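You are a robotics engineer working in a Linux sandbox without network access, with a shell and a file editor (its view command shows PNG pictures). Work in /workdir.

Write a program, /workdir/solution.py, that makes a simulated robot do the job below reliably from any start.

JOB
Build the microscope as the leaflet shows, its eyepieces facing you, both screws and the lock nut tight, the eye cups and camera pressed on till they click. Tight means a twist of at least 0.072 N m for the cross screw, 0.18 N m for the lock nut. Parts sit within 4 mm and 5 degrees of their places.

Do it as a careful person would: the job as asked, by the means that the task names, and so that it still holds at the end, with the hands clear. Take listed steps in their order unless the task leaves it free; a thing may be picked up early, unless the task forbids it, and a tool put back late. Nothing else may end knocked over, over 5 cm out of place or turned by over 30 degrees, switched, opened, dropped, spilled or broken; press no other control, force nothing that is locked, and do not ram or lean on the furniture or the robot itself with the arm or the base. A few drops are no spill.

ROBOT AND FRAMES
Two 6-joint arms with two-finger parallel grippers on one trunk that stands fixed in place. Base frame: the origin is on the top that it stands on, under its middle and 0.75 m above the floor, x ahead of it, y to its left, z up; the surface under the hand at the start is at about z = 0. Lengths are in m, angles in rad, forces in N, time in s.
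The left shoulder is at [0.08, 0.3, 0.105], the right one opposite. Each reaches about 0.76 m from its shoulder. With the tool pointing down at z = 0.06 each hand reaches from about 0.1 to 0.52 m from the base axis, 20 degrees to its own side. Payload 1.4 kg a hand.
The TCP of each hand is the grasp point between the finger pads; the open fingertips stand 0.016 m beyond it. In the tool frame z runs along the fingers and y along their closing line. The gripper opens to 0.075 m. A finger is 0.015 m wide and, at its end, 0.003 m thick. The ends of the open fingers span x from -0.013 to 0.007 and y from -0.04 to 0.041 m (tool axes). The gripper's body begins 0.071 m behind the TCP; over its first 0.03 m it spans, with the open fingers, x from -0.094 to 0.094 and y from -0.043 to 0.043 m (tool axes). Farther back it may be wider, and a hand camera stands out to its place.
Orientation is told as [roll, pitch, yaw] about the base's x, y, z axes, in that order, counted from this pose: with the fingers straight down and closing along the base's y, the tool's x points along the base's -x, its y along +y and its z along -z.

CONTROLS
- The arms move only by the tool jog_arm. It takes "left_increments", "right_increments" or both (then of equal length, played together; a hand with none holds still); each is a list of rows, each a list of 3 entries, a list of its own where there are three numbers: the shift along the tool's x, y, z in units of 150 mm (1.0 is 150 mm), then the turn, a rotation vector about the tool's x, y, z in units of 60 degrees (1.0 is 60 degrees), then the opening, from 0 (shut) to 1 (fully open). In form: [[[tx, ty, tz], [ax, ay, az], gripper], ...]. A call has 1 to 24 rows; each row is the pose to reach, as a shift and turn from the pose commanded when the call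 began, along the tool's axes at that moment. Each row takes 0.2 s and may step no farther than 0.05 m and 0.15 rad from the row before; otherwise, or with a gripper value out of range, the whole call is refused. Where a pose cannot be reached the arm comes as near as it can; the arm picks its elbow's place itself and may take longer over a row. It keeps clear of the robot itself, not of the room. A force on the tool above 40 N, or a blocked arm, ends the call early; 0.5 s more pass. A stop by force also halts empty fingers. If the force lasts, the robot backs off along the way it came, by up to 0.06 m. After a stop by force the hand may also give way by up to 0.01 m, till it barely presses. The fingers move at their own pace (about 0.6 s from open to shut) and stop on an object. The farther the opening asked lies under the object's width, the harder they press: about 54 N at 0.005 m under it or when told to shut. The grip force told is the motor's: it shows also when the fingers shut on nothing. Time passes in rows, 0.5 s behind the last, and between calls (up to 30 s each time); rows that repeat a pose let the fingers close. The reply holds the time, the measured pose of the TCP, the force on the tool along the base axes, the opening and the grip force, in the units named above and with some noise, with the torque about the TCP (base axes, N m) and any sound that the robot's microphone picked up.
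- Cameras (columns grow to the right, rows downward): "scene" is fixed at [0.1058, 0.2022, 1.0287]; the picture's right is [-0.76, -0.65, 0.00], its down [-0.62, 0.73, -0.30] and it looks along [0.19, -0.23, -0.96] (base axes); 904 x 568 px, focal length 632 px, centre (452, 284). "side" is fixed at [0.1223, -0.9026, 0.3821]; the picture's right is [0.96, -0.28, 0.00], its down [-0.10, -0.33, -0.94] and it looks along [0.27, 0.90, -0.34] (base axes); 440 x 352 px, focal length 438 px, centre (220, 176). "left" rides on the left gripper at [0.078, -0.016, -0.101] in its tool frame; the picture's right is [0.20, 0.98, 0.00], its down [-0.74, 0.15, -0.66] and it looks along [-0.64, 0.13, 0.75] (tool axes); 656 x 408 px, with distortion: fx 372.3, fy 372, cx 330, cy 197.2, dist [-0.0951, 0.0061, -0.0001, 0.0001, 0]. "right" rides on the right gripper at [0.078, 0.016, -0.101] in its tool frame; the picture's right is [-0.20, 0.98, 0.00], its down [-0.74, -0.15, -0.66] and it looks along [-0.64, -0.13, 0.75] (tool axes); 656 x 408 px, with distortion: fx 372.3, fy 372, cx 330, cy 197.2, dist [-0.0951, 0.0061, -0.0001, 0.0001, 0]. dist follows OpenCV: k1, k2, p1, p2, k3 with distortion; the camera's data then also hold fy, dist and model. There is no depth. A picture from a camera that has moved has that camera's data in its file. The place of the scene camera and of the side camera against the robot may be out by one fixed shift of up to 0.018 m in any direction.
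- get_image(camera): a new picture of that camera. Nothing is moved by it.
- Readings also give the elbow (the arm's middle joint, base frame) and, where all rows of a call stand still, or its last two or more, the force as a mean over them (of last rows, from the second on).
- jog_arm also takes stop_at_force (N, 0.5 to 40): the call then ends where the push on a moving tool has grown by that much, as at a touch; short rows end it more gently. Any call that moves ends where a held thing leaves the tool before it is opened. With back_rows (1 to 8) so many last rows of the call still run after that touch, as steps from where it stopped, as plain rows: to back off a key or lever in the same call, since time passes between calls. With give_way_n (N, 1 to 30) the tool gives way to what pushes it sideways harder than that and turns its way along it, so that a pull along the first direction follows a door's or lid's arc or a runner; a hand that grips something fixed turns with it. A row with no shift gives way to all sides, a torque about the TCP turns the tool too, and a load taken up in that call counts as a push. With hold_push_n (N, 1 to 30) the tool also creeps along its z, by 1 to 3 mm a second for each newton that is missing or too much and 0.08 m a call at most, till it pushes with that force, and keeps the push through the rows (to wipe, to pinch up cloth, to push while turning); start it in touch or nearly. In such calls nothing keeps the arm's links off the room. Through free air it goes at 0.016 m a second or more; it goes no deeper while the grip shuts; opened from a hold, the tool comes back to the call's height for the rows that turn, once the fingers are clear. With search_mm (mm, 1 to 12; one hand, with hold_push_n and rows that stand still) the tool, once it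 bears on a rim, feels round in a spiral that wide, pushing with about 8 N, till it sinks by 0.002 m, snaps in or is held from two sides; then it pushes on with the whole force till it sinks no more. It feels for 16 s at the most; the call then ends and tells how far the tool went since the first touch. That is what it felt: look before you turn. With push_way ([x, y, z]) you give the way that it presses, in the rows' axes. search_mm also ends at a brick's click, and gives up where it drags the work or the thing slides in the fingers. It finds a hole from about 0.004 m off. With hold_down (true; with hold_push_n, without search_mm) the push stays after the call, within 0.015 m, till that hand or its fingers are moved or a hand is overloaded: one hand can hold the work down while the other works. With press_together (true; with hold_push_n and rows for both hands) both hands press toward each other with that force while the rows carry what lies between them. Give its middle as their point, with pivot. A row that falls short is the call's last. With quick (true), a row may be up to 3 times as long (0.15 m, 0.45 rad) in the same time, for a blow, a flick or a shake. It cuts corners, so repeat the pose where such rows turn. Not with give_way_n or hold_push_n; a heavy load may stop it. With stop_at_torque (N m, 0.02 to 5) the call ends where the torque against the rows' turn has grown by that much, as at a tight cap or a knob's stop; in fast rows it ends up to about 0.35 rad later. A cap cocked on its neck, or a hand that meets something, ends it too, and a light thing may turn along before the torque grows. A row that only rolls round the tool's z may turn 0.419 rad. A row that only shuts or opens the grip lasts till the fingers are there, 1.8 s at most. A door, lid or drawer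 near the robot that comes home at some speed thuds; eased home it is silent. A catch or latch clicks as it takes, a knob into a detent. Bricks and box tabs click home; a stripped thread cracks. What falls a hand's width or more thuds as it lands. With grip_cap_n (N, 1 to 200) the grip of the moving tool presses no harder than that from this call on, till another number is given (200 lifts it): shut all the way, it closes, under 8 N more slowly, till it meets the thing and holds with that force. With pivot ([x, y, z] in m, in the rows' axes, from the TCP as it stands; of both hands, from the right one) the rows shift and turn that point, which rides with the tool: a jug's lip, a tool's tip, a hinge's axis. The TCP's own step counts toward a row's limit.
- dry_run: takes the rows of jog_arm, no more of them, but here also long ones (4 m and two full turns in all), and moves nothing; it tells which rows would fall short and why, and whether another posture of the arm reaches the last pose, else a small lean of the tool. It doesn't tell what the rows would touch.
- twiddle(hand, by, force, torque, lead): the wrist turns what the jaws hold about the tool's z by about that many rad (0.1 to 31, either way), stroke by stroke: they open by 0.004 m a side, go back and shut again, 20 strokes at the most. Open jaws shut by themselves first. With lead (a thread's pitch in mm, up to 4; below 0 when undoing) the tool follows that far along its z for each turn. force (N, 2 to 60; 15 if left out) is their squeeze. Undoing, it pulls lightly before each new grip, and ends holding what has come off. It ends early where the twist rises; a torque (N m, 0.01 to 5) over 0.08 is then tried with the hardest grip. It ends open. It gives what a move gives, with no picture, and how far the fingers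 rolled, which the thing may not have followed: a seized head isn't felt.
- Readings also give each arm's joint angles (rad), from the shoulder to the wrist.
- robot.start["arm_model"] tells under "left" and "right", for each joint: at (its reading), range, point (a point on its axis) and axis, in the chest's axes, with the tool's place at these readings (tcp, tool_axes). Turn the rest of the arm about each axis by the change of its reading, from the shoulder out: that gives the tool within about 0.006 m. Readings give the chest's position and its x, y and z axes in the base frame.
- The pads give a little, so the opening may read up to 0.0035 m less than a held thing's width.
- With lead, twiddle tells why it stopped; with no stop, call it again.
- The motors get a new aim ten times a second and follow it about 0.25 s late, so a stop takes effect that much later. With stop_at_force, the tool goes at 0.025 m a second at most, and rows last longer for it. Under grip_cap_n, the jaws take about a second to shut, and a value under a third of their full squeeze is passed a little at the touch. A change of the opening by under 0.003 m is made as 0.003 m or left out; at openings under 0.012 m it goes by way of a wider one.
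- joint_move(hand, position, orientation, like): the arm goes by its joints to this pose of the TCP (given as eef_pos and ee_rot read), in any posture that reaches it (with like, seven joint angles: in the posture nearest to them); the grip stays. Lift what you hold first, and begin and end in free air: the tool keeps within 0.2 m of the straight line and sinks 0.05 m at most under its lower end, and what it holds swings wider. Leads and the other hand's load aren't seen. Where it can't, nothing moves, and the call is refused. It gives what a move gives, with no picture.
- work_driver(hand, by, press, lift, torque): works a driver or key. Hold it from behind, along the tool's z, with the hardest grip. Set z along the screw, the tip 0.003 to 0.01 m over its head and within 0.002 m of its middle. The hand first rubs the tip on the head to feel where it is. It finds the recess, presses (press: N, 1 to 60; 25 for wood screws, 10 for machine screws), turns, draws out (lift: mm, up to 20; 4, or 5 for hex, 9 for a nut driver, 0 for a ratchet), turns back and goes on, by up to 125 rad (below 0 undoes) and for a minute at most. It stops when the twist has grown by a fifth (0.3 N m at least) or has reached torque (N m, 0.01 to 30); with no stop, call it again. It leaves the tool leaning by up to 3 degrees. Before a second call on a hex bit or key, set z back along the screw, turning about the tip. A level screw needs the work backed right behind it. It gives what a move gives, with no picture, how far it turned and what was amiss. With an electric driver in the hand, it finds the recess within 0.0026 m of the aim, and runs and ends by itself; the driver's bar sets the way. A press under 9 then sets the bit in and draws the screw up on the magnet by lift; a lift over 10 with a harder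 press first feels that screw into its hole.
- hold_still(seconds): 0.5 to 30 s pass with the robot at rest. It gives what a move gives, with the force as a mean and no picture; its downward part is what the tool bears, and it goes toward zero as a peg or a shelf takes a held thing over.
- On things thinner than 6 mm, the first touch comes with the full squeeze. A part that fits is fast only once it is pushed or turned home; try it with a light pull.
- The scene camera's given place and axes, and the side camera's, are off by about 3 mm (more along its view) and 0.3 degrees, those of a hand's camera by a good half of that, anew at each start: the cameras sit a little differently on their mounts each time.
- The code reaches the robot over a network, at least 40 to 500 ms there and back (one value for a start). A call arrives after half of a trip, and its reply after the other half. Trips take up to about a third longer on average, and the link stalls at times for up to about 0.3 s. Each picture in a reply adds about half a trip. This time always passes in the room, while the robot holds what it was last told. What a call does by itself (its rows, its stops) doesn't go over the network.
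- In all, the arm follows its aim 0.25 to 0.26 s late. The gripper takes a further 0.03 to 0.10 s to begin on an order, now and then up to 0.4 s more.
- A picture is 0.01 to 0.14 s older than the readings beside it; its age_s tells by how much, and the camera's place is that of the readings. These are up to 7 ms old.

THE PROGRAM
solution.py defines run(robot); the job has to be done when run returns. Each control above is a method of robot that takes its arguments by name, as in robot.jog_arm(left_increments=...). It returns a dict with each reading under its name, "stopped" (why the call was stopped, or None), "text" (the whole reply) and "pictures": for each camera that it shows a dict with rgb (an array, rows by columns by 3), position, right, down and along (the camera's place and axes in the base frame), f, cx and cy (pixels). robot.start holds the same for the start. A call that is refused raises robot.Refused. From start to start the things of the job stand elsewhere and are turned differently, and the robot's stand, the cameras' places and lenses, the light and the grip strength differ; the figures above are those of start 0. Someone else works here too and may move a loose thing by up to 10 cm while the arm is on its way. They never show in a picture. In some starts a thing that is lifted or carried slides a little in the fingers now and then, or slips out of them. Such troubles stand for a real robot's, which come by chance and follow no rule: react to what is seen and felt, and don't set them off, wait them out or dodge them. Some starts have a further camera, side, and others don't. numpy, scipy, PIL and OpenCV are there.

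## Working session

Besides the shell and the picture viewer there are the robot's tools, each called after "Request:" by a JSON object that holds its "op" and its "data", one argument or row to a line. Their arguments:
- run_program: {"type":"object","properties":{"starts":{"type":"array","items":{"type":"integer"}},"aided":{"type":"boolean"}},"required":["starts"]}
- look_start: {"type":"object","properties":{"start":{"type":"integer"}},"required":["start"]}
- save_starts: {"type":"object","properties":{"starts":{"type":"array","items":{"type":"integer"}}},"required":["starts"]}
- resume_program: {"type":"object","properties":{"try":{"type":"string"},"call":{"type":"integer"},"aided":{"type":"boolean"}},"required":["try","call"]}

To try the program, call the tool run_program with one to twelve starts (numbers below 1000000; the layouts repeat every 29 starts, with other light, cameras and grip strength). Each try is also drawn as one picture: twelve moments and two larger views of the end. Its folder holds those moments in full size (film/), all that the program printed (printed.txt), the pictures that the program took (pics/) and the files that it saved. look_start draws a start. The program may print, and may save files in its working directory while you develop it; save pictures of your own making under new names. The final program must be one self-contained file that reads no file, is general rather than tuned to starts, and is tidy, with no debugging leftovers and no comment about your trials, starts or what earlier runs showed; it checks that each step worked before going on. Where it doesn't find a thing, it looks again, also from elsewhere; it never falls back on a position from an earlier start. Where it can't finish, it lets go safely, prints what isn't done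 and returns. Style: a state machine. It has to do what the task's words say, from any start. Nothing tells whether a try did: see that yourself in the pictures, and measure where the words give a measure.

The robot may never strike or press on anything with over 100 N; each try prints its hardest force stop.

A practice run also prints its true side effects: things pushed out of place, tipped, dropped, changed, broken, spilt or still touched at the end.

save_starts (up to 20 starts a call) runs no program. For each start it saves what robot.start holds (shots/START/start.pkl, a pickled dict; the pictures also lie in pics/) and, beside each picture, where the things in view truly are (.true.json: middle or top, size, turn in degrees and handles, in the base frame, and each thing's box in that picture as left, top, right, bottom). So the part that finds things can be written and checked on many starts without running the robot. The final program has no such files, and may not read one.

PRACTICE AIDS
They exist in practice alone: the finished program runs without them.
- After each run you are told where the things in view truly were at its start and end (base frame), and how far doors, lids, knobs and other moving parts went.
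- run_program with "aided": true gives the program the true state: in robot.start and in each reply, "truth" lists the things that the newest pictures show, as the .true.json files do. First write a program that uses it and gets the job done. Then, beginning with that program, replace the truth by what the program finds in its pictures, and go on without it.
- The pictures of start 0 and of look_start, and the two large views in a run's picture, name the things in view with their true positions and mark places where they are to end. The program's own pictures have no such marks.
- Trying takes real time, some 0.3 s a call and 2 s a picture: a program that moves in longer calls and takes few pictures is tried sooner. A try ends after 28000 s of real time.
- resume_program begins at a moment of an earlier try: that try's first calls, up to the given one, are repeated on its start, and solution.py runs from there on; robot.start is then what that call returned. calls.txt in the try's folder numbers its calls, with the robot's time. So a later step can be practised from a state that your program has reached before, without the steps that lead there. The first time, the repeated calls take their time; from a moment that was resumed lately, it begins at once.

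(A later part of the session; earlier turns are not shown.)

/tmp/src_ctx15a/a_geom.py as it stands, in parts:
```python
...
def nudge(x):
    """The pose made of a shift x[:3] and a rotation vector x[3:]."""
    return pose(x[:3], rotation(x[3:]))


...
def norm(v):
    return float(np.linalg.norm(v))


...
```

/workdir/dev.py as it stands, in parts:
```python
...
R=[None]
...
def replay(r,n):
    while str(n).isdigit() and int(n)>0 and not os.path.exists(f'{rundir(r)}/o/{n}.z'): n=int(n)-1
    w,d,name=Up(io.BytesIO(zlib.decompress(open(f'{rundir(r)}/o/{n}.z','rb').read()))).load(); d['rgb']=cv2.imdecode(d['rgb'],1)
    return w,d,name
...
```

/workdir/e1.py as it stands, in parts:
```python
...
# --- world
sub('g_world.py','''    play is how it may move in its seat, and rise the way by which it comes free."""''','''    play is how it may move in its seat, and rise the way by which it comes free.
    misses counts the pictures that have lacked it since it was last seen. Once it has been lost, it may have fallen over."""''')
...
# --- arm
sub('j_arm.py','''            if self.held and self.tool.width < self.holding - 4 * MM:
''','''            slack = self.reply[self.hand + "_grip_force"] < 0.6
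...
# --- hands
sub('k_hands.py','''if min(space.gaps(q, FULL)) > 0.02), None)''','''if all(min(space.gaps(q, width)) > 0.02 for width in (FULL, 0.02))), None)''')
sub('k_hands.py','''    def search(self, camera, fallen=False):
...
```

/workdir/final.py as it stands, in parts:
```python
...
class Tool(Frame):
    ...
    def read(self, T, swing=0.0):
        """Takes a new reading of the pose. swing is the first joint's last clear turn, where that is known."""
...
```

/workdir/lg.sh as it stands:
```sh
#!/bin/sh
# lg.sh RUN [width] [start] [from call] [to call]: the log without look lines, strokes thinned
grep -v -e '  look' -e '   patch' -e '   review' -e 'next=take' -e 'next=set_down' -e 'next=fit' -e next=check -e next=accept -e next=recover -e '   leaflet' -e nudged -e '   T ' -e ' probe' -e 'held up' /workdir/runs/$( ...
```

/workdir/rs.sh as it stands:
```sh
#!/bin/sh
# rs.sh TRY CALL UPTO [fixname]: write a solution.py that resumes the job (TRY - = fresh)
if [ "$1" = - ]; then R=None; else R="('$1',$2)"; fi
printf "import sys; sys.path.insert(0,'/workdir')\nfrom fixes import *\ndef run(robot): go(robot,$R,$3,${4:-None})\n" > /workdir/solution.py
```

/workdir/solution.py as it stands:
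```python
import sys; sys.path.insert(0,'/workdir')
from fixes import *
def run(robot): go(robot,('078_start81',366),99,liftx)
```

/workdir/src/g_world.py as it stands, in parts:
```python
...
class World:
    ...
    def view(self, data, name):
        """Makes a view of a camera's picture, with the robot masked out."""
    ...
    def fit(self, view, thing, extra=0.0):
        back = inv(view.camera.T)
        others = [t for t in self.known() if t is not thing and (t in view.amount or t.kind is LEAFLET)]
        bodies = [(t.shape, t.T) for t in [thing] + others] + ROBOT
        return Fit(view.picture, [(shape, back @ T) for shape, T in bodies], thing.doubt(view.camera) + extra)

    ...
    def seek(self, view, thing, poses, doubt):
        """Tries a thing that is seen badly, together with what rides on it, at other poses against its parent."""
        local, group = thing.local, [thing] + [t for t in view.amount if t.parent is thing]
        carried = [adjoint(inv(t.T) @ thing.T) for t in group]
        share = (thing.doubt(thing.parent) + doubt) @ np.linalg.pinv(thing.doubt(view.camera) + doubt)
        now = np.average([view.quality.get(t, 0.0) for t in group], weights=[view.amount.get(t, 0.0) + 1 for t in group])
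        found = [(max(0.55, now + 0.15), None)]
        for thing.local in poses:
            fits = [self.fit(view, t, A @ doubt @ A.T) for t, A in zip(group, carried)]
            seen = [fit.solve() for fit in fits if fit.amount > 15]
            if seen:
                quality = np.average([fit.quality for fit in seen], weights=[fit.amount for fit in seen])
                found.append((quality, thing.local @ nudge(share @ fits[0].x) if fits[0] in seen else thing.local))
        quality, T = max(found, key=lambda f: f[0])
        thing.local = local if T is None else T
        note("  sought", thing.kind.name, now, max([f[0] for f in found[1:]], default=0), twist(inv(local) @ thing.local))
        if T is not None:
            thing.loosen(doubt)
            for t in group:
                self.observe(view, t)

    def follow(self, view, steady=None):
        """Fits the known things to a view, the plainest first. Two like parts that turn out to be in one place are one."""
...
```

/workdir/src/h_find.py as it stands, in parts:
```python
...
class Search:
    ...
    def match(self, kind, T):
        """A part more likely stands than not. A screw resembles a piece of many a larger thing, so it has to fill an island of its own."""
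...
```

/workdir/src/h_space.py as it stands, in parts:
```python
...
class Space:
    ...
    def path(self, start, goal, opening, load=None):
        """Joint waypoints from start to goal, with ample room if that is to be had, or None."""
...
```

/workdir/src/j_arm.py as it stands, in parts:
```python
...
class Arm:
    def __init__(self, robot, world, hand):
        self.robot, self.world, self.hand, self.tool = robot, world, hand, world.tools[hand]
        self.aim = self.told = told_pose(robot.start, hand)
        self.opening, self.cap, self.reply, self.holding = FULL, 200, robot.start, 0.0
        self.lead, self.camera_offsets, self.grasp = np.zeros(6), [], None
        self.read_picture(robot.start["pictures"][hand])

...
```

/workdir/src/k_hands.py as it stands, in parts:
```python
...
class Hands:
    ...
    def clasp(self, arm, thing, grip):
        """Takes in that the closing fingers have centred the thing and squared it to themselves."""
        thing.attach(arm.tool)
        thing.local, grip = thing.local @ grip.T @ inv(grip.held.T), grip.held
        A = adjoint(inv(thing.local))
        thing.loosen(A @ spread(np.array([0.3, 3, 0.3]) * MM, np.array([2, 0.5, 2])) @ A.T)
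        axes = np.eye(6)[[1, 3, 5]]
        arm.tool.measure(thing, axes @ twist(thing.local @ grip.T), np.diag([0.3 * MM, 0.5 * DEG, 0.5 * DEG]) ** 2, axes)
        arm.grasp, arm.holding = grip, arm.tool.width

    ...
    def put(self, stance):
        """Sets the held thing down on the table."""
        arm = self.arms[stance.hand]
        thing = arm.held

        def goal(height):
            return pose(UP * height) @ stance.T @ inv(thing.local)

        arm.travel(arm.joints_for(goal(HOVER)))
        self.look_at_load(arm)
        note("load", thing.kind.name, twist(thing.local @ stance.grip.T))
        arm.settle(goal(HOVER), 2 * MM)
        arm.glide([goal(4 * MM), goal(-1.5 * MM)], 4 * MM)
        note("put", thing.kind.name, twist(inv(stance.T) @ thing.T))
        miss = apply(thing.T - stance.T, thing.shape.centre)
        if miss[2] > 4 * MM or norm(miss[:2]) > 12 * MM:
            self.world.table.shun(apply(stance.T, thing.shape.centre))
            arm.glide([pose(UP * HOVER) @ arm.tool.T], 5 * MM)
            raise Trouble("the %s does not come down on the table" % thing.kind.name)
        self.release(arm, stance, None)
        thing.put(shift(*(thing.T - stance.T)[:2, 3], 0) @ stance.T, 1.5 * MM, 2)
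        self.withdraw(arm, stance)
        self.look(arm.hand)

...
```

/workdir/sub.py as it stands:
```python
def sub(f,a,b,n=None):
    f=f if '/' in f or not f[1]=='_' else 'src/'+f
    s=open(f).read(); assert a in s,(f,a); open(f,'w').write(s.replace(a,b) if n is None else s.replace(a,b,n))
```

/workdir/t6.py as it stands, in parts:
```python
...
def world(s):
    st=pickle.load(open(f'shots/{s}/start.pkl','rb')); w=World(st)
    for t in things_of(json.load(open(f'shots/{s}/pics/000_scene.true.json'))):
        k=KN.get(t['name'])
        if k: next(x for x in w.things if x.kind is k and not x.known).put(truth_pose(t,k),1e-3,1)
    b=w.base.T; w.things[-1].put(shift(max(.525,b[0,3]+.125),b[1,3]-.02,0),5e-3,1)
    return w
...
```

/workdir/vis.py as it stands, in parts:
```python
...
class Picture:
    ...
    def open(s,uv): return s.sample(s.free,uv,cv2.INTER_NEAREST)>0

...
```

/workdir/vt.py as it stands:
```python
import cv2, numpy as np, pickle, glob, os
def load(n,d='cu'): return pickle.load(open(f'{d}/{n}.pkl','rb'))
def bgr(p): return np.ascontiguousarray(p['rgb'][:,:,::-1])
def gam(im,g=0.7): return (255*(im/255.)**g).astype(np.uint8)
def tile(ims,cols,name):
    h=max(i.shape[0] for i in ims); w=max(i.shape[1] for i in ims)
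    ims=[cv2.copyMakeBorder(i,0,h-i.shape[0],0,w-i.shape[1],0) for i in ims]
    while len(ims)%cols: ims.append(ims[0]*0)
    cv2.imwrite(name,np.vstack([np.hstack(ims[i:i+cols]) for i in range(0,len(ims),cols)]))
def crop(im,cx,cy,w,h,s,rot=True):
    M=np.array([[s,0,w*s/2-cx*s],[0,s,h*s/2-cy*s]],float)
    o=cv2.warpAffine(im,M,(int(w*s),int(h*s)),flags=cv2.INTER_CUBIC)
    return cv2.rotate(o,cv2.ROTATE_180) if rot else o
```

```bash
cd /workdir; ./lg.sh 78 190 63 195 300 | grep -v "==\|rest "; echo; ./lg.sh 78 190 63 545 552;  echo; ./lg.sh 78 190 63 1315 1337 | grep -v "=="; echo; ./lg.sh 78 190 83 1050 1180 | grep -v "==\|rest "; ./lg.sh 78 190 83 1765 1776
```

```text
197 grip stage clip 0.0068 [0.0 -0.0 0.3|-0.2 0.0 0.1]
202   sought stage clip 0.5426 0.6966 [-4.5 0.5 1.3|1.9 17.1 0.7]
202 load stage clip [-5.0 1.0 8.2|-0.5 15.8 -1.8]
202 TROUBLE the left arm does not reach
206 load stage clip [-0.3 0.1 0.4|0.2 -0.4 -0.0]
208 put stage clip [0.4 0.3 -0.3|0.0 -0.7 0.1]
212 errand right clip stage clip True r c0.9 l0 w12 h-140 z26 r c1.5 l0 w12 h-35 z26 b0.7 [0.388 -0.428]
224 grip stage clip 0.0101 [0.4 0.3 0.5|0.2 0.5 0.1]
228 load stage clip 0.6851 [0.3 0.2 -1.2|0.9 -1.9 -4.3]
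238 hover [-0.1 0.2 13.4|-0.2 -0.2 0.0] [0.2 0.3 0.6|0.7 0.6 0.4] [2.8 0.9 0.2]
240 seen [-0.4 0.3 -5.3|-0.3 0.1 -0.0] [-0.5 0.1 1.8] 8.25
242 seen [-0.3 0.4 -10.1|-0.2 0.2 -0.1] [4 -0.9 4.6] 2.5
247 result 0.7807 89.13 [-0.3 0.4 0.8|-0.6 0.7 -0.3] [0.3 0.4 0.9|0.9 0.7 0.6]
247 errand column column True r c1.0 l64 w24 h-16 z52 r c2.5 l64 w24 h-9 z52 b1.0 [0.461 -0.393]
260 grip column 0.0238 [0.1 0.1 0.9|-0.2 0.1 -0.2]
263 load column 0.7154 [-0.3 -0.1 -0.7|0.0 0.0 0.1]
272 hover [-0.3 0.3 4.7|-0.2 -0.0 -0.2] [0.3 0.3 0.1|0.1 0.1 0.3] [0 -1.3 -0.1]
274 seen [0.6 2.1 -0.1|-0.2 0.1 -0.4] [-14.7 1.3 7.9] 1.35
275 wiggled
276   sought column 0.4499 0.6338 [0.6 0.4 -17.5|0.4 -0.4 0.4]
276 seen [1.3 4.3 -19.7|0.5 -0.4 0.0] [2.2 -0.7 -1.2] 1.35
278   sought column 0.4352 0.5132 [0.0 0.0 0.0|0.0 0.0 0.0]
280   sought column 0.3678 0.5316 [0.0 0.0 0.0|0.0 0.0 0.0]
280 TROUBLE the column has slid in the fingers
282   sought column 0.4533 0.606 [-0.7 -10.1 6.5|-11.7 -0.2 -2.5]
282 load column [-8.8 0.9 -0.1|3.0 11.7 1.3]
285    ! stopped in row 6 (right hand): the force on the tool passed its limit at 49 N (the readings are from after the stop)
285 put column [-5.6 -4.6 8.6|-1.5 1.8 1.1]
286 TROUBLE the column does not come down on the table
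289   sought column 0.3961 0.5787 [0.0 5.1 11.8|9.4 -0.2 3.8]
289 load column [-0.1 0.2 -2.0|-2.1 4.3 -0.6]
292 put column [-0.4 0.1 3.3|0.2 -0.2 0.1]
296 errand column column True r c0.7 l64 w24 h29 z52 r c2.5 l64 w24 h-9 z52 b1.0 [0.461 -0.393]

545   firm True 0.007 [-6.3 -2.6 0.9] [-0.06 -0.16 0.16] [-3.6 -0.5 2.4|0.0 -0.2 -0.1]
547 == right screw next=plan t=971 cpu=93
547 == right screw next=fetch t=971 cpu=93
547 swing 44 44
547 errand right screw screw False r c0.9 l95 w9 h-100 z16 r c1.0 l95 w9 h-150 z16 [0.463 -0.57]
551 TROUBLE the right arm does not reach
551 == right screw next=plan t=981 cpu=96
551 == right screw next=fetch t=981 cpu=96
551 swing 44 44
551 errand right screw screw False r c2.7 l64 w19 h-10 z11 r c2.7 l64 w19 h-65 z11 [0.468 -0.535]

1315 result 0.7196 175.8 [-0.2 -0.0 2.0|-0.2 -0.5 0.0] [0.3 0.3 0.5|0.5 0.4 0.2]
1315 errand right eye cup eye cup True r c0.6 l10 w34 h60^ z19 r c1.1 l10 w34 h-23 z19 b0.5 [0.312 -0.401]
1325 grip eye cup 0.0315 [0.4 0.7 0.2|0.0 0.5 -0.0]
1327    ! stopped in row 15 (right hand): the held thing left the tool
1327 TROUBLE the right arm was stopped on its way
1328    ! stopped in row 3 (right hand): the held thing left the tool
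1328 TROUBLE the right arm was stopped on its way
1331 load eye cup [1.3 0.0 1.0|-0.0 0.2 0.0]
1333 put eye cup [0.2 0.2 0.2|-0.1 -0.3 -0.2]
1337 errand right eye cup eye cup True r c0.6 l0 w34 h-158 z19 r c1.1 l0 w34 h-9 z19 b0.6 [0.312 -0.4]

1050 result 0.7119 65.53 [0.1 0.1 0.3|-0.4 -0.4 -0.4] [0.6 0.6 0.8|1.7 1.6 0.6]
1050 errand focus arm focus arm False l c0.9 l39 w66 h-67 z29 l c0.6 l39 w66 h-90 z29 [0.455 0.178]
1057 TROUBLE the focus arm is not in its place
1060 errand focus arm focus arm False l c0.8 l39 w66 h-67 z29 l c0.6 l39 w66 h-90 z29 [0.455 0.178]
1062    rests focus arm 1.83 1.83 [-1.8e-05 -6.75e-05 1] [-1.8e-05 -6.75e-05 1]
1065 TROUBLE the focus arm is not in its place
1068 errand focus arm focus arm False l c0.8 l39 w66 h-67 z29 l c0.6 l39 w66 h-90 z29 [0.455 0.178]
1070    rests focus arm 1.837 1.837 [7.85e-07 -3.52e-05 1] [7.85e-07 -3.52e-05 1]
1077 TROUBLE the hand does not come to the focus arm
1077 errand focus arm focus arm False l c1.0 l27 w66 h-66^ z31 l c0.7 l27 w66 h-90^ z31 [0.455 0.178]
1081    rests focus arm 1.675 1.675 [-0.000333 -0.00016 1] [-0.000333 -0.00016 1]
1089 grip focus arm 0.0659 [-1.2 0.0 2.5|-0.3 -0.2 -0.7]
1092 load focus arm [1.5 -0.1 -2.6|-0.1 0.0 0.5]
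1094 put focus arm [-1.0 -0.0 0.3|0.4 0.0 -0.3]
1098 errand focus arm focus arm True r c0.6 l39 w66 h90 z29 r c2.7 l39 w66 h-5 z29 b1.3 [0.424 -0.0771]
1103   sought stage clip 0.2826 0.4428 [0.0 0.0 0.0|0.0 0.0 0.0]
1103    rests focus arm 1.665 1.665 [-3.16e-05 -0.000119 1] [-3.16e-05 -0.000119 1]
1116 grip focus arm 0.0655 [-0.2 1.1 -1.3|-0.1 0.4 0.2]
1120   sought focus arm 0.4123 0.5354 [0.0 0.0 0.0|0.0 0.0 0.0]
1120 load focus arm 0.4123 [0.2 -0.0 1.3|0.0 -0.4 -0.0]
1123   sought focus arm 0.391 0.5396 [0.0 0.0 0.0|0.0 0.0 0.0]
1129   sought focus arm 0.3863 0.4878 [0.0 0.0 0.0|0.0 0.0 0.0]
1137   sought focus arm 0.3889 0.5667 [1.2 -10.7 -23.5|-23.7 -0.5 -1.4]
1142 hover [0.4 -0.7 52.3|-0.4 -0.2 -0.0] [0.7 0.6 0.8|0.3 0.3 0.3] [-0.9 -3.7 -5.9]
1144 seen [-0.8 -0.3 -8.2|-1.1 -0.6 0.1] [0.6 2.8 -0.9] 44.75
1146 slid [-3.4 7.0 27.2|2.3 0.6 -1.0] [-10 2.2 10.8]
1148 slid [-4.1 12.8 30.2|5.9 1.9 -2.1] [-17.2 -2.6 10.3]
1152 result 0.1456 66.28 [0.0 0.0 0.0|0.0 0.0 0.0] [3.3 1.7 2.4|2.0 2.0 3.0]
1154   sought focus arm 0.2017 0.2491 [0.0 0.0 0.0|0.0 0.0 0.0]
1154 result 0.2017 396.7 [0.0 0.0 0.0|0.0 0.0 0.0] [3.3 1.7 2.4|2.0 2.0 3.0]
1157   sought stage clip 0.4256 0.4175 [0.0 0.0 0.0|0.0 0.0 0.0]
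1157   sought focus arm 0.1836 0.202 [0.0 0.0 0.0|0.0 0.0 0.0]
1157 result 0.1836 438.7 [0.0 0.0 0.0|0.0 0.0 0.0] [3.3 1.7 2.4|2.0 2.0 3.0]
1160   sought focus arm 0.148 0.2397 [0.0 0.0 0.0|0.0 0.0 0.0]
1160 result 0.148 399.4 [0.0 0.0 0.0|0.0 0.0 0.0] [3.3 1.7 2.4|2.0 2.0 3.0]
1160 TROUBLE the focus arm is not in its place
1162   sought focus arm 0.1579 0.2434 [0.0 0.0 0.0|0.0 0.0 0.0]
1162 result 0.1579 401 [0.0 0.0 0.0|0.0 0.0 0.0] [3.3 1.7 2.4|2.0 2.0 3.0]
1164   sought stage clip 0.3972 0.3943 [0.0 0.0 0.0|0.0 0.0 0.0]
1164   sought focus arm 0.2452 0.2552 [0.0 0.0 0.0|0.0 0.0 0.0]
1164 result 0.2452 448.2 [0.0 0.0 0.0|0.0 0.0 0.0] [3.3 1.7 2.4|2.0 2.0 3.0]
1166   sought stage clip 0.3304 0.3459 [0.0 0.0 0.0|0.0 0.0 0.0]
1166   sought focus arm 0.1458 0.2219 [0.0 0.0 0.0|0.0 0.0 0.0]
1166 result 0.1458 432.9 [0.0 0.0 0.0|0.0 0.0 0.0] [3.3 1.7 2.4|2.0 2.0 3.0]
1180 errand focus arm focus arm False r c1.1 l141 w66 h7 z27 r c0.8 l141 w66 h60^ z27 [0.208 -0.382]
1770 pressed 5 [-0.6 -0.1 -0.8|-0.8 0.3 -1.5] [0.00772 0.171 0.000809] [6.58 -0.154 -0.0558] [-0.1 -1.5 10]
1771    ! heard: snap
1772   sought camera 0.1836 0.6746 [0.1 0.2 0.0|-0.1 -0.4 -29.5]
1772 pressed 9 [-0.5 0.1 -0.7|-1.0 -0.3 -31.0] [0.0919 -0.128 -0.00142] [7.86 5.38 -0.0384] [0.9 -1.1 17]
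1773 TROUBLE the right arm does not reach
1773 == camera next=plan t=3256 cpu=283
1774 result None 3.53 [-0.5 0.1 -0.7|-1.0 -0.3 -31.0] [0.6 0.4 0.3|0.5 0.5 4.6]
```

```bash
cd /workdir; python3 ov.py 78_83 1120 1137 1142 1146 -s 1.05 -b
```

```text
(no output)
```

View /workdir/v/a.png

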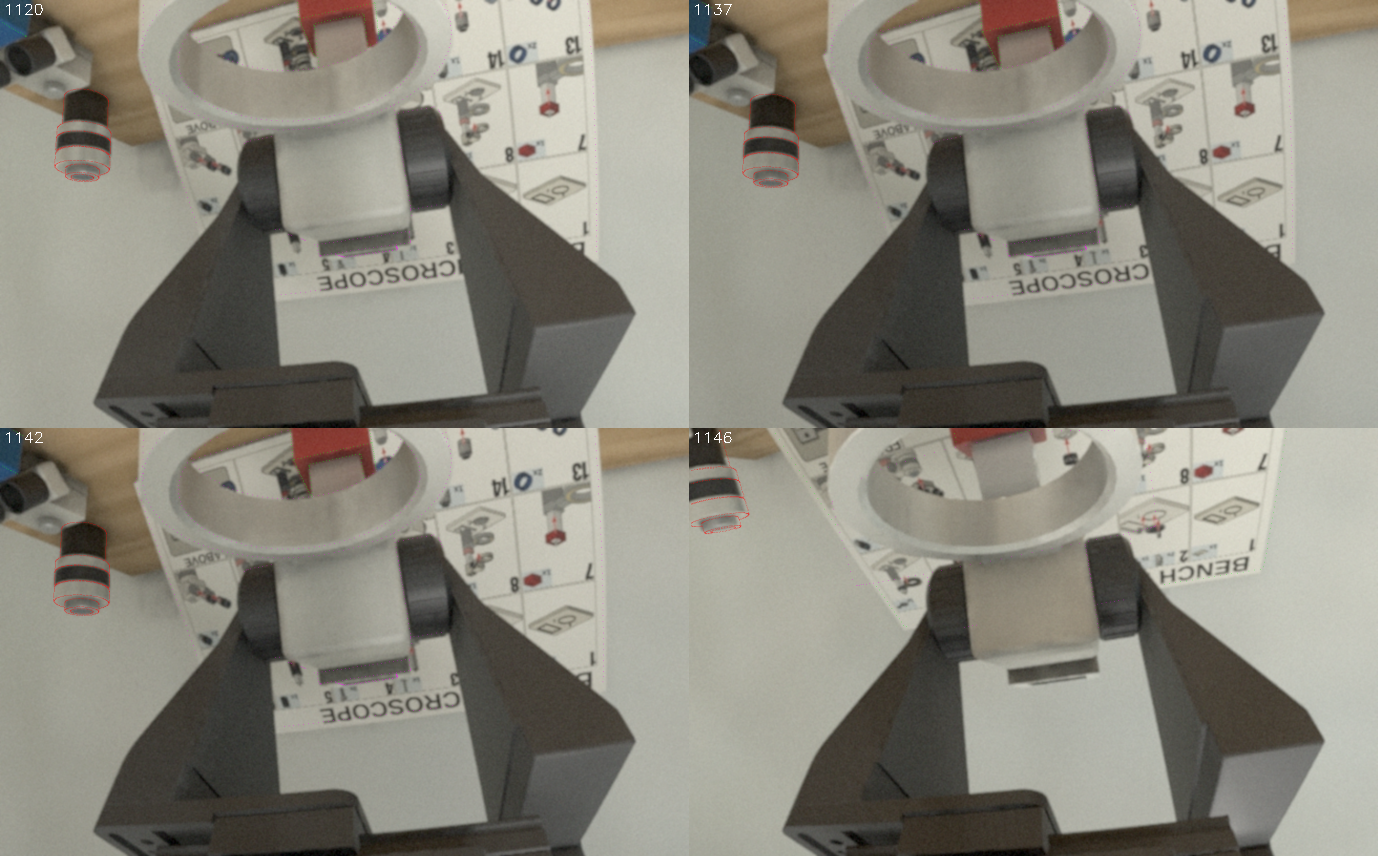

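```bash
cd /workdir; sed -n 1,200p src/d_picture.py | sed -n '/^class Edges/,$p'; grep -n "def draw" -A16 dv.py; python3 ov.py 78_83 1120 -s 3 -b -c 110,0,400,270
```

```text
class Edges:
    """The samples of one body's edges that a picture should show."""

    def __init__(self, picture, bodies, k):
        shape, T = bodies[k]
        P, tangent, owner, weight = shape.outline(inv(T)[:3, 3])
        seen = apply(T, P)
        uv = picture.project(seen)
        along = (picture.project(seen + 1e-4 * tangent @ T[:3, :3].T) - uv) / 1e-4
        weight = weight * np.minimum(np.linalg.norm(along, axis=1) * shape.step / 3, 1.0)
        j = np.flatnonzero((weight > 0) & (seen[:, 2] > 0.02) & picture.shows(uv))
        normal = unit(along[j])[:, ::-1] * [1, -1]
        depth, what = cast(bodies, picture.rays(np.vstack([uv[j] - normal, uv[j] + normal])))
        depth, what, z = np.minimum(depth, 9).reshape(2, -1), what.reshape(2, -1, 4), seen[j, 2]
        slack = 3 * MM + 5 * z / picture.f[0]
        own = (what[..., 0] == k) & (what[..., 1] == owner[j]) & (np.abs(depth - z) < slack)
        alike = (what[0][:, [0, 2, 3]] == what[1][:, [0, 2, 3]]).all(1) & (np.abs(depth[0] - depth[1]) < slack)
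        keep = own.any(0) & (depth.min(0) > z - slack) & ~alike
        self.index = j[keep]
        self.P, self.uv, self.normal = P[self.index], uv[self.index], normal[keep]
        colour = what[:, keep, 3]
        look = ALBEDO[colour] * np.where(what[:, keep, 2:3] > 0, WALL_SHADE, 1.0)
        self.signed = (np.linalg.norm(look[1] - look[0], axis=1) > 45) & (colour != STEEL).all(0)
        self.step = unit(look[1] - look[0])
        self.tint = ((colour[0] == WOOD) & (colour[1] == STEEL)) * 1.0 - ((colour[1] == WOOD) & (colour[0] == STEEL))
        self.coarse = np.clip(shape.blur * picture.f[0] / z[keep], 1.0, 3.0)
        self.plain = np.where(colour[0] != colour[1], 1.0, np.where(self.signed, 0.5, 0.25))
        self.weight = weight[self.index] * np.where(self.signed | (colour[0] != colour[1]), 1.0, 0.4)

    def follow(self, picture, T):
        self.uv = picture.project(apply(T, self.P))

    def strength(self, slope, rows=slice(None)):
        """How well the slopes (samples, places, planes) across the samples suit the edges expected.

        Steel on wood is told by its tint, which shadows leave alone."""
        size, tint = np.sqrt((slope[..., :3] ** 2).sum(-1)), self.tint[rows, None]
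        agree = (slope[..., :3] * self.step[rows, None]).sum(-1) / (size + 1e-6)
        size = size * np.where(self.signed[rows, None], np.clip(0.6 + 0.8 * agree, 0.15, 1.0), 1.0)
        return np.maximum(size, 1.5 * tint * slope[..., 3])

    def match(self, picture, reach):
        """Offsets in pixels, along the normals, to the likeliest edges, and the trust in each."""
        half = int(4 * reach.max() + 4)
        u = np.arange(-half, half + 1) * 0.5
        line = self.uv[:, None] + u[None, :, None] * self.normal[:, None]
        aside = self.normal[:, None, ::-1] * [1, -1]
        profile = sum(picture.sample(picture.planes, line + k * aside) for k in (-1, 0, 1)) / 3
        slope = self.strength(profile[:, 2:] - profile[:, :-2])
        peak = (slope[:, 1:-1] >= slope[:, :-2]) & (slope[:, 1:-1] > slope[:, 2:]) & picture.shows(line[:, 2:-2])
        contrast = slope[:, 1:-1] / (profile[:, 2:-2, :3].mean(-1) + 40)
        k = np.argmax(peak * contrast / (contrast + 0.12) * np.exp(-0.5 * (u[2:-2] / reach[:, None]) ** 2), 1)
        i = np.arange(len(k))
        a, b, c = slope[i, k], slope[i, k + 1], slope[i, k + 2]
        offset = u[k + 2] + 0.5 * np.clip((a - c) / (2 * (a - 2 * b + c) - 1e-9), -1, 1)
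        return offset, peak[i, k] * contrast[i, k] ** 2 / (contrast[i, k] ** 2 + 0.06 ** 2)

    def scores(self, picture, shifts, scale, most=160):
        """How well the samples lie on edges under each of these shifts in the picture."""
        total = np.cumsum(self.weight)
        rows = np.unique(np.searchsorted(total, (np.arange(most) + 0.5) / most * total[-1]))
        at, n = self.uv[rows, None] + shifts, self.normal[rows, None]
        gx, gy = (picture.sample(g, at) for g in picture.gradients(scale))
        across = self.strength(gx * n[..., :1] + gy * n[..., 1:], rows)
        across = np.maximum(across - np.linalg.norm((gx * n[..., 1:] - gy * n[..., :1])[..., :3], axis=-1), 0)
        return (across / (across + 0.08)).mean(0)

    def jacobian(self, picture, T):
        """How the samples move along their normals as the body shifts and turns in its own axes."""
        seen = apply(T, self.P)
        g = np.stack([((picture.project(seen + d) - self.uv) * self.normal).sum(1) for d in np.eye(3) * 1e-5], 1)
        g = g @ T[:3, :3] / 1e-5
        return np.hstack([g, np.cross(self.P, g)])


class Fit:
    """A body's pose in a camera, fitted to a picture's edges under a prior covariance."""

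    def __init__(self, picture, bodies, prior):
        self.picture, self.bodies, self.prior = picture, bodies, prior
        self.shape, self.guess = bodies[0]
        self.quality, self.misfit, self.x = 0.0, 0.0, np.zeros(6)
        self.edges = Edges(picture, bodies, 0)
        self.amount = self.edges.weight.sum()

    def solve(self):
        results = [self.refine(x, reach) for x, reach in self.candidates()]
        self.quality, self.misfit, self.x, self.H, self.b = max(results, key=lambda r: r[0] - 0.004 * r[1])
        self.T = self.guess @ nudge(self.x)
        return self

    def candidates(self):
        """Searches the prior for starting points: by shifts in the picture and by its widest other mode."""
        edges, picture, prior = self.edges, self.picture, self.prior
        J = edges.jacobian(picture, self.guess)
        bend = (J.T * edges.weight) @ J / self.amount
        if np.trace(bend @ prior) < 1.0:
            return [(self.x, 2.0)]
        middle = edges.P.mean(0)
        moved = np.array([apply(self.guess @ nudge(d), middle) for d in np.eye(7, 6) * 1e-5])
        A = (picture.project(moved[:6]) - picture.project(moved[6])).T / 1e-5
        S = A @ prior @ A.T + 0.25 * np.eye(2)
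        K = prior @ A.T @ np.linalg.inv(S)
        root = np.linalg.cholesky(prior - K @ A @ prior + 1e-12 * np.eye(6))
        size, modes = np.linalg.eigh(root.T @ bend @ root)
        width = np.minimum(3.5 * np.sqrt(np.diag(S)), 70)
        scale = 1 if width.max() < 14 else 2 if width.max() < 36 else 3
        shifts = np.stack(np.meshgrid(*(np.arange(-(w // scale), w // scale + 1) * scale for w in width)), -1)
        shifts = shifts.reshape(-1, 2)
        cost = (shifts @ np.linalg.inv(S) * shifts).sum(1)
        shifts, cost = shifts[cost < 14], cost[cost < 14]
        count = min(int(3 * math.sqrt(size[-1]) / (1.2 * scale)), 5)
        found = []
        for amount in np.arange(-count, count + 1) * 3 / (count + 0.5):
            x = root @ modes[:, -1] * amount
            edges.follow(picture, self.guess @ nudge(x))
            score = edges.scores(picture, shifts, scale) - 0.003 * (cost + amount ** 2)
            found.append((score.max(), x + K @ shifts[score.argmax()]))
        found.sort(key=lambda f: -f[0])
        return [(x, 1.5 + scale + min(math.sqrt(size[-2]), 3)) for _, x in found[:2]]

    def refine(self, x, reach):
        picture, firmness = self.picture, np.linalg.inv(self.prior + 1e-12 * np.eye(6))
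        for i, r in enumerate(np.geomspace(reach, 1.1, 3 if reach <= 2 else 5)):
            T = self.guess @ nudge(x)
            edges = self.edges if reach <= 2 else Edges(picture, [(self.shape, T)] + self.bodies[1:], 0) if i % 3 == 0 else edges
            if edges.weight.sum() < 0.3 * self.amount:
                return 0.0, 0.0, x, np.zeros((6, 6)), np.zeros(6)
            edges.follow(picture, T)
            r = r * edges.coarse
            offset, trust = edges.match(picture, r)
6:def draw(pic,bodies,s=2,ks=None,g=0.75,box=None,mask=False):
7-    im=(255*(pic.rgb[:,:,::-1]/255.)**g).astype(np.uint8)
8-    if mask: im[pic.free==0]=im[pic.free==0]//2+np.array([60,0,0],np.uint8)
9-    im=cv2.resize(im,None,fx=s,fy=s,interpolation=cv2.INTER_CUBIC)
10-    for k in (range(len(bodies)) if ks is None else ks):
11-        E=Edges(pic,bodies,k)
12-        for u,v in (E.uv+0.5)*s-0.5: cv2.circle(im,(int(round(u)),int(round(v))),1 if s>2.9 else 0,[(0,0,255),(0,255,0),(255,0,255)][k%3],-1)
13-    if box is not None: im=im[max(0,int(box[1]*s)):int(box[3]*s),max(0,int(box[0]*s)):int(box[2]*s)]
14-    return im
15-def around(pic,body,pad=8):
16-    uv=pic.project(apply(body[1],body[0].rows[:,:3])); return [*(uv.min(0)-pad),*(uv.max(0)+pad)]
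```

View /workdir/v/a.png

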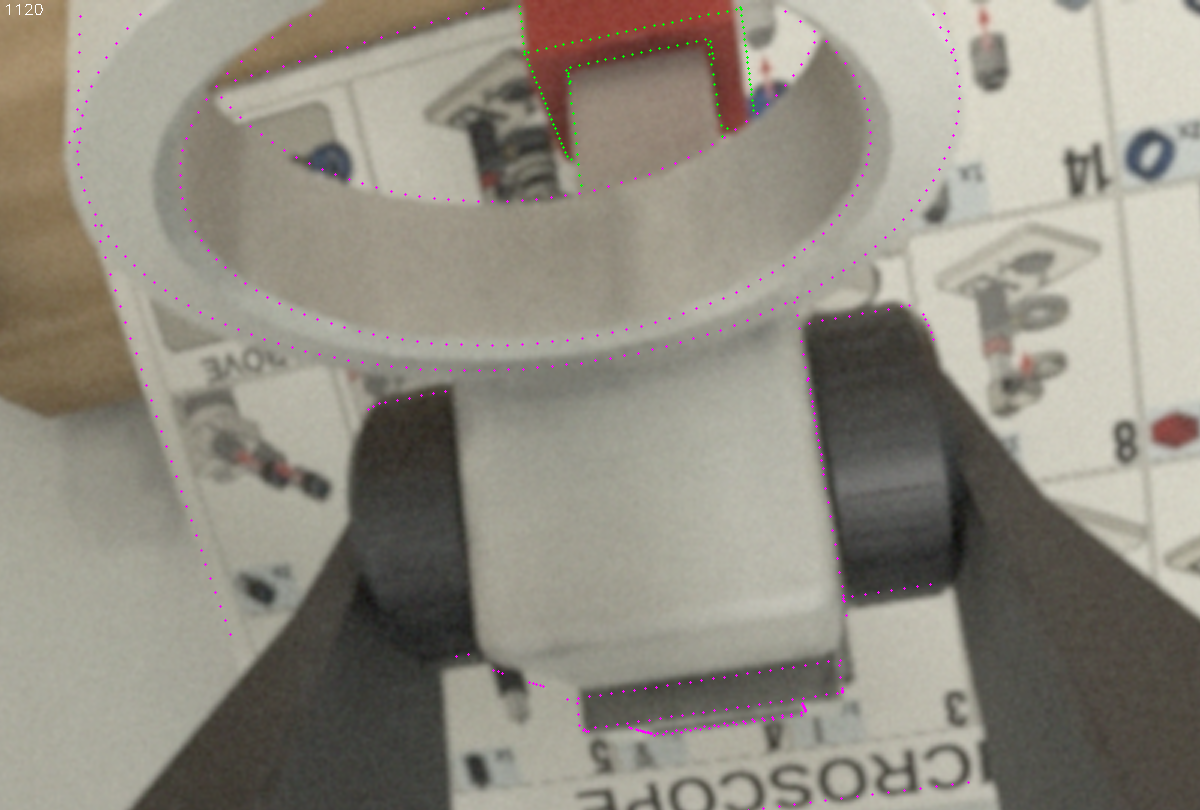

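```bash
cd /workdir; cat > t99.py <<'E'
from dev import *
import glob,re
K={k.name:k for k in globals().values() if isinstance(k,Kind)}
R[0]=None
import g_world; g_world.note=lambda *a:None
for f in sorted(glob.glob('runs/068_*/log.txt')+glob.glob('runs/078*/log.txt')):
    d=os.path.dirname(f); r='%d_%s'%(int(d[5:8]),d.split('start')[1])
    for l in open(f):
        m=re.match(r'(\d+)\s+sought (.*) ([\d.e-]+) ([\d.e-]+) \[(.*)\]',l)
        if not m: continue
        x=np.array([float(v) for v in m[5].replace('|',' ').split()])*np.r_[[MM]*3,[DEG]*3]
        if not x.any(): continue
        w,dd,name=replay(r,m[1]); v=w.follow(w.view(dd,name))
        ts=[t for t in v.amount if t.kind.name==m[2]]
        if not ts: continue
        t=min(ts,key=lambda t:(not isinstance(t.parent,Tool),abs(v.quality.get(t,0)-float(m[3]))))
        a0=w.fit(v,t).amount; t.local=t.local@nudge(x); a1=w.fit(v,t).amount
        print(r,m[1],m[2][:9],'H' if isinstance(t.parent,Tool) else 's','%.2f>%.2f a %.0f>%.0f'%(float(m[3]),float(m[4]),a0,a1),'%.0fmm %.0fd'%(norm(x[:3])*1e3,norm(x[3:])/DEG),'***' if a1<.8*a0 else '')
E
python3 t99.py > /tmp/o.txt; wc -l /tmp/o.txt; grep -F '***' /tmp/o.txt; grep -v -F '***' /tmp/o.txt | grep " H " | head -50
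```

```text
50 /tmp/o.txt
68_13 743 long spac s 0.27>0.55 a 138>47 146mm 4d ***
68_18 1336 binocular s 0.36>0.66 a 121>81 0mm 34d ***
68_27 1748 camera s 0.18>0.70 a 64>38 1mm 44d ***
78_58 173 column H 0.49>0.77 a 40>27 23mm 12d ***
78_58 930 long spac H 0.33>0.63 a 135>75 32mm 29d ***
78_63 276 column H 0.45>0.63 a 134>24 18mm 1d ***
78_63 282 column H 0.45>0.61 a 97>65 12mm 12d ***
78_63 1539 camera s 0.19>0.74 a 111>82 0mm 28d ***
78_83 440 stage cli s 0.29>0.60 a 36>25 0mm 36d ***
78_83 961 ring lamp H 0.15>0.60 a 241>10 3mm 5d ***
78_83 1137 focus arm H 0.39>0.57 a 363>104 26mm 24d ***
68_11 921 ring lamp H 0.22>0.73 a 278>290 2mm 4d 
68_26 797 ring lamp H 0.23>0.88 a 282>273 1mm 3d 
78_63 202 stage cli H 0.54>0.70 a 73>69 5mm 17d 
78_63 289 column H 0.40>0.58 a 67>107 13mm 10d 
78_63 1348 eye cup H 0.42>0.58 a 136>133 4mm 8d 
78_75 1509 eye cup H 0.54>0.70 a 117>127 3mm 2d 
```

```bash
cd /workdir; python3 - <<'E'
from sub import sub
sub('g_world.py','''        """Tries a thing that is seen badly, together with what rides on it, at other poses against its parent."""''','''        """Tries a thing that is seen badly, together with what rides on it, at other poses against its parent.

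        A pose doesn't count as better just for hiding the edges that match badly."""''')
sub('g_world.py','''        found = [(max(0.55, now + 0.15), None)]
''','''        found, enough = [(max(0.55, now + 0.15), None)], sum(view.amount.get(t, 0.0) for t in group) / 2
''')
sub('g_world.py','''            if seen:
                quality = np.average''','''            if seen and sum(fit.amount for fit in seen) > (enough if now > 0.3 else min(enough, 40)):
                quality = np.average''')
sub('k_hands.py','''        if miss[2] > 4 * MM or norm(miss[:2]) > 12 * MM:
            self.world.table.shun''','''        if miss[2] > (4 + 3 * arm.balks) * MM or norm(miss[:2]) > 12 * MM:
            arm.balks += 1
            self.world.table.shun''')
sub('k_hands.py','''        """Sets the held thing down on the table."""''','''        """Sets the held thing down on the table. If it stops short at place after place, it hangs lower than was believed."""''')
sub('k_hands.py','arm.grasp, arm.holding = grip, arm.tool.width','arm.grasp, arm.holding, arm.balks = grip, arm.tool.width, 0')
sub('j_arm.py','self.lead, self.camera_offsets, self.grasp = np.zeros(6), [], None','self.lead, self.camera_offsets, self.grasp, self.balks = np.zeros(6), [], None, 0')
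E
echo "Arm.balks=0" >> dev.py; ./lg.sh 78 190 83 935 975; ./lg.sh 78 190 71 775 800;  ./lg.sh 78 190 83 1773 1830 | grep -v ==
```

```text
938 grip ring lamp 0.0355 [0.4 -0.3 -0.1|-0.5 -0.1 -0.2]
941 load ring lamp 0.8364 [-0.6 -0.0 -0.8|0.1 -0.1 0.2]
953 hover [-0.1 0.2 90.7|0.2 0.2 -0.1] [0.3 0.5 0.5|0.1 0.2 0.6] [2.4 4 1.6]
955 seen [0.7 2.0 -1.7|1.0 0.2 -0.2] [-1.8 2.3 8.1] 84.75
956 wiggled
957 seen [0.5 2.2 -6.7|0.4 0.5 -0.3] [0.1 -0.7 -1.4] 84.75
959 slid [-0.1 3.9 66.0|2.7 1.2 -1.1] [-11.3 -1.3 19.4]
961   sought ring lamp 0.1492 0.6039 [0.1 2.3 -1.4|-5.3 -0.9 0.6]
961 slid [1.3 2.8 41.4|-1.0 0.6 -1.2] [-6.1 0.8 3.8]
963 slid [0.1 2.0 16.6|-0.4 1.4 -1.0] [-2.9 1.2 5]
969 result 0.7484 298.5 [0.1 0.5 -0.2|1.2 0.0 -0.7] [0.3 0.6 0.3|0.4 0.2 0.8]
969 == short spacer next=plan t=1915 cpu=166
969 == short spacer next=fetch t=1915 cpu=166
969 errand short spacer short spacer False l c0.7 l39 w36 h9 z19 l c0.9 l39 w36 h-120 z19 [0.375 0.09]
779 hover [0.2 0.3 90.5|-0.1 0.1 0.3] [0.3 0.6 0.5|0.2 0.1 0.3] [-0.5 -1.3 -0.2]
781 seen [0.3 2.2 -1.1|0.9 0.3 0.1] [-2.9 0.8 7.9] 84.75
782 wiggled
783 seen [0.5 2.6 -8.2|0.2 0.1 -0.2] [-3.8 -1.6 -3.2] 84.75
785 slid [0.4 1.7 48.8|0.2 0.1 0.3] [3.2 0.4 0.3]
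787 slid [0.4 0.6 20.3|0.5 -0.2 0.5] [4.3 0.9 0.9]
789 slid [0.3 0.7 17.5|2.1 -0.2 0.4] [-4.3 -0.9 12.5]
793 result 0.1608 207.2 [0.0 0.0 0.0|0.0 0.0 0.0] [3.5 1.5 2.6|2.0 2.0 3.0]
796   sought ring lamp 0.1816 0.8701 [-0.1 0.9 16.5|1.2 -0.7 0.4]
796 result 0.8693 470 [-0.1 0.9 16.5|1.2 -0.7 0.4] [0.3 0.5 0.3|0.3 0.2 0.6]
798 result 0.8346 537.1 [-0.1 0.7 16.5|1.1 -0.8 -0.1] [0.3 0.4 0.4|0.2 0.2 0.4]
798 TROUBLE the ring lamp is not home
798 == ring lamp next=plan t=1342 cpu=83
798 == ring lamp next=fetch t=1342 cpu=83
798 errand ring lamp ring lamp True r c0.5 l45 w36 h-4 z19 r c4.9 l45 w36 h-3 z19 b2.0 [0.416 -0.207]
1773 TROUBLE the right arm does not reach
1774 result None 3.53 [-0.5 0.1 -0.7|-1.0 -0.3 -31.0] [0.6 0.4 0.3|0.5 0.5 4.6]
1778   sought binocular head 0.5527 0.5244 [0.0 0.0 0.0|0.0 0.0 0.0]
1778   sought camera 0.2672 0.6291 [0.2 0.1 0.1|0.1 -0.0 29.8]
1778 result 0.6283 114.9 [-0.2 0.1 -0.6|-0.7 -0.1 -1.3] [0.3 0.3 0.3|0.4 0.4 0.5]
```

```bash
cd /workdir; cat build.py; python3 build.py; python3 - <<'E'
import ast,collections
t=ast.parse(open('final.py').read()); c=collections.Counter()
for n in t.body:
    if isinstance(n,(ast.FunctionDef,ast.ClassDef)): c[n.name]+=1
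    elif isinstance(n,ast.Assign):
        for x in n.targets:
            for y in ast.walk(x):
                if isinstance(y,ast.Name) and isinstance(y.ctx,ast.Store): c[y.id]+=1
print([k for k,v in c.items() if v>1], len(open('final.py').readlines()))
E
rm -rf /tmp/src_ctx16a; cp -r src /tmp/src_ctx16a; ./rs.sh - 0 99
```

```text
# concatenates src/*.py into final.py (and into solution.py with -s), without the development notes
import os,re,sys,ast,collections
HEAD='''"""Builds the bench microscope of the leaflet.

Every part is a small solid model whose edges are fitted to the pictures. One Kalman filter holds the
poses of the parts and the errors of the arms and cameras. A planner picks grips, regrips and paths
that are clear of everything known, and the state machine in Job takes the leaflet's steps in order:
take a part, fit it, check it, tighten or press it, and recover when a check fails.
"""
'''
out=[]
for f in sorted(os.listdir('src')):
    if not f.endswith('.py'): continue
    s=open('src/'+f).read()
    s=re.sub(r'^from [a-z]_\w+ import \*\n','',s,flags=re.M)
    s=re.sub(r'^def (note|desc|checkpoint)\(.*\n(    .*\n)+\n*','',s,flags=re.M)
    s=re.sub(r'^ +(\w+ and )?(note|checkpoint)\(.*\n','',s,flags=re.M)
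    out.append(s.strip('\n'))
text=HEAD+'\n\n\n'.join(out)+'\n'
tree=ast.parse(text); compile(text,'final.py','exec')
open('final.py','w').write(text)
if '-s' in sys.argv: open('solution.py','w').write(text)
words=collections.Counter(re.findall(r'\w+',text))
defined={n.name for n in ast.walk(tree) if isinstance(n,(ast.FunctionDef,ast.ClassDef))}|{n.id for n in ast.walk(tree) if isinstance(n,ast.Name) and isinstance(n.ctx,ast.Store)}|{n.attr for n in ast.walk(tree) if isinstance(n,ast.Attribute) and isinstance(n.ctx,ast.Store)}
print(text.count('\n'),'lines; used once:',[d for d in defined if words[d]==1],'; long lines:',sum(len(l)>150 for l in text.split('\n')), '; notes:',words['note'],words['desc'])
for fn in ast.walk(tree):
    if isinstance(fn,ast.FunctionDef):
        st={n.id for n in ast.walk(fn) if isinstance(n,ast.Name) and isinstance(n.ctx,ast.Store)}|{a.arg for a in fn.args.args}; ld={n.id for n in ast.walk(fn) if isinstance(n,ast.Name) and isinstance(n.ctx,ast.Load)}
        if st-ld-{'_','self'}: print('unused in',fn.name,st-ld-{'_','self'})
3481 lines; used once: [] ; long lines: 2 ; notes: 1 0
unused in clear_points {'y'}
unused in transfer {'spots', 'grips'}
[] 3481
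```

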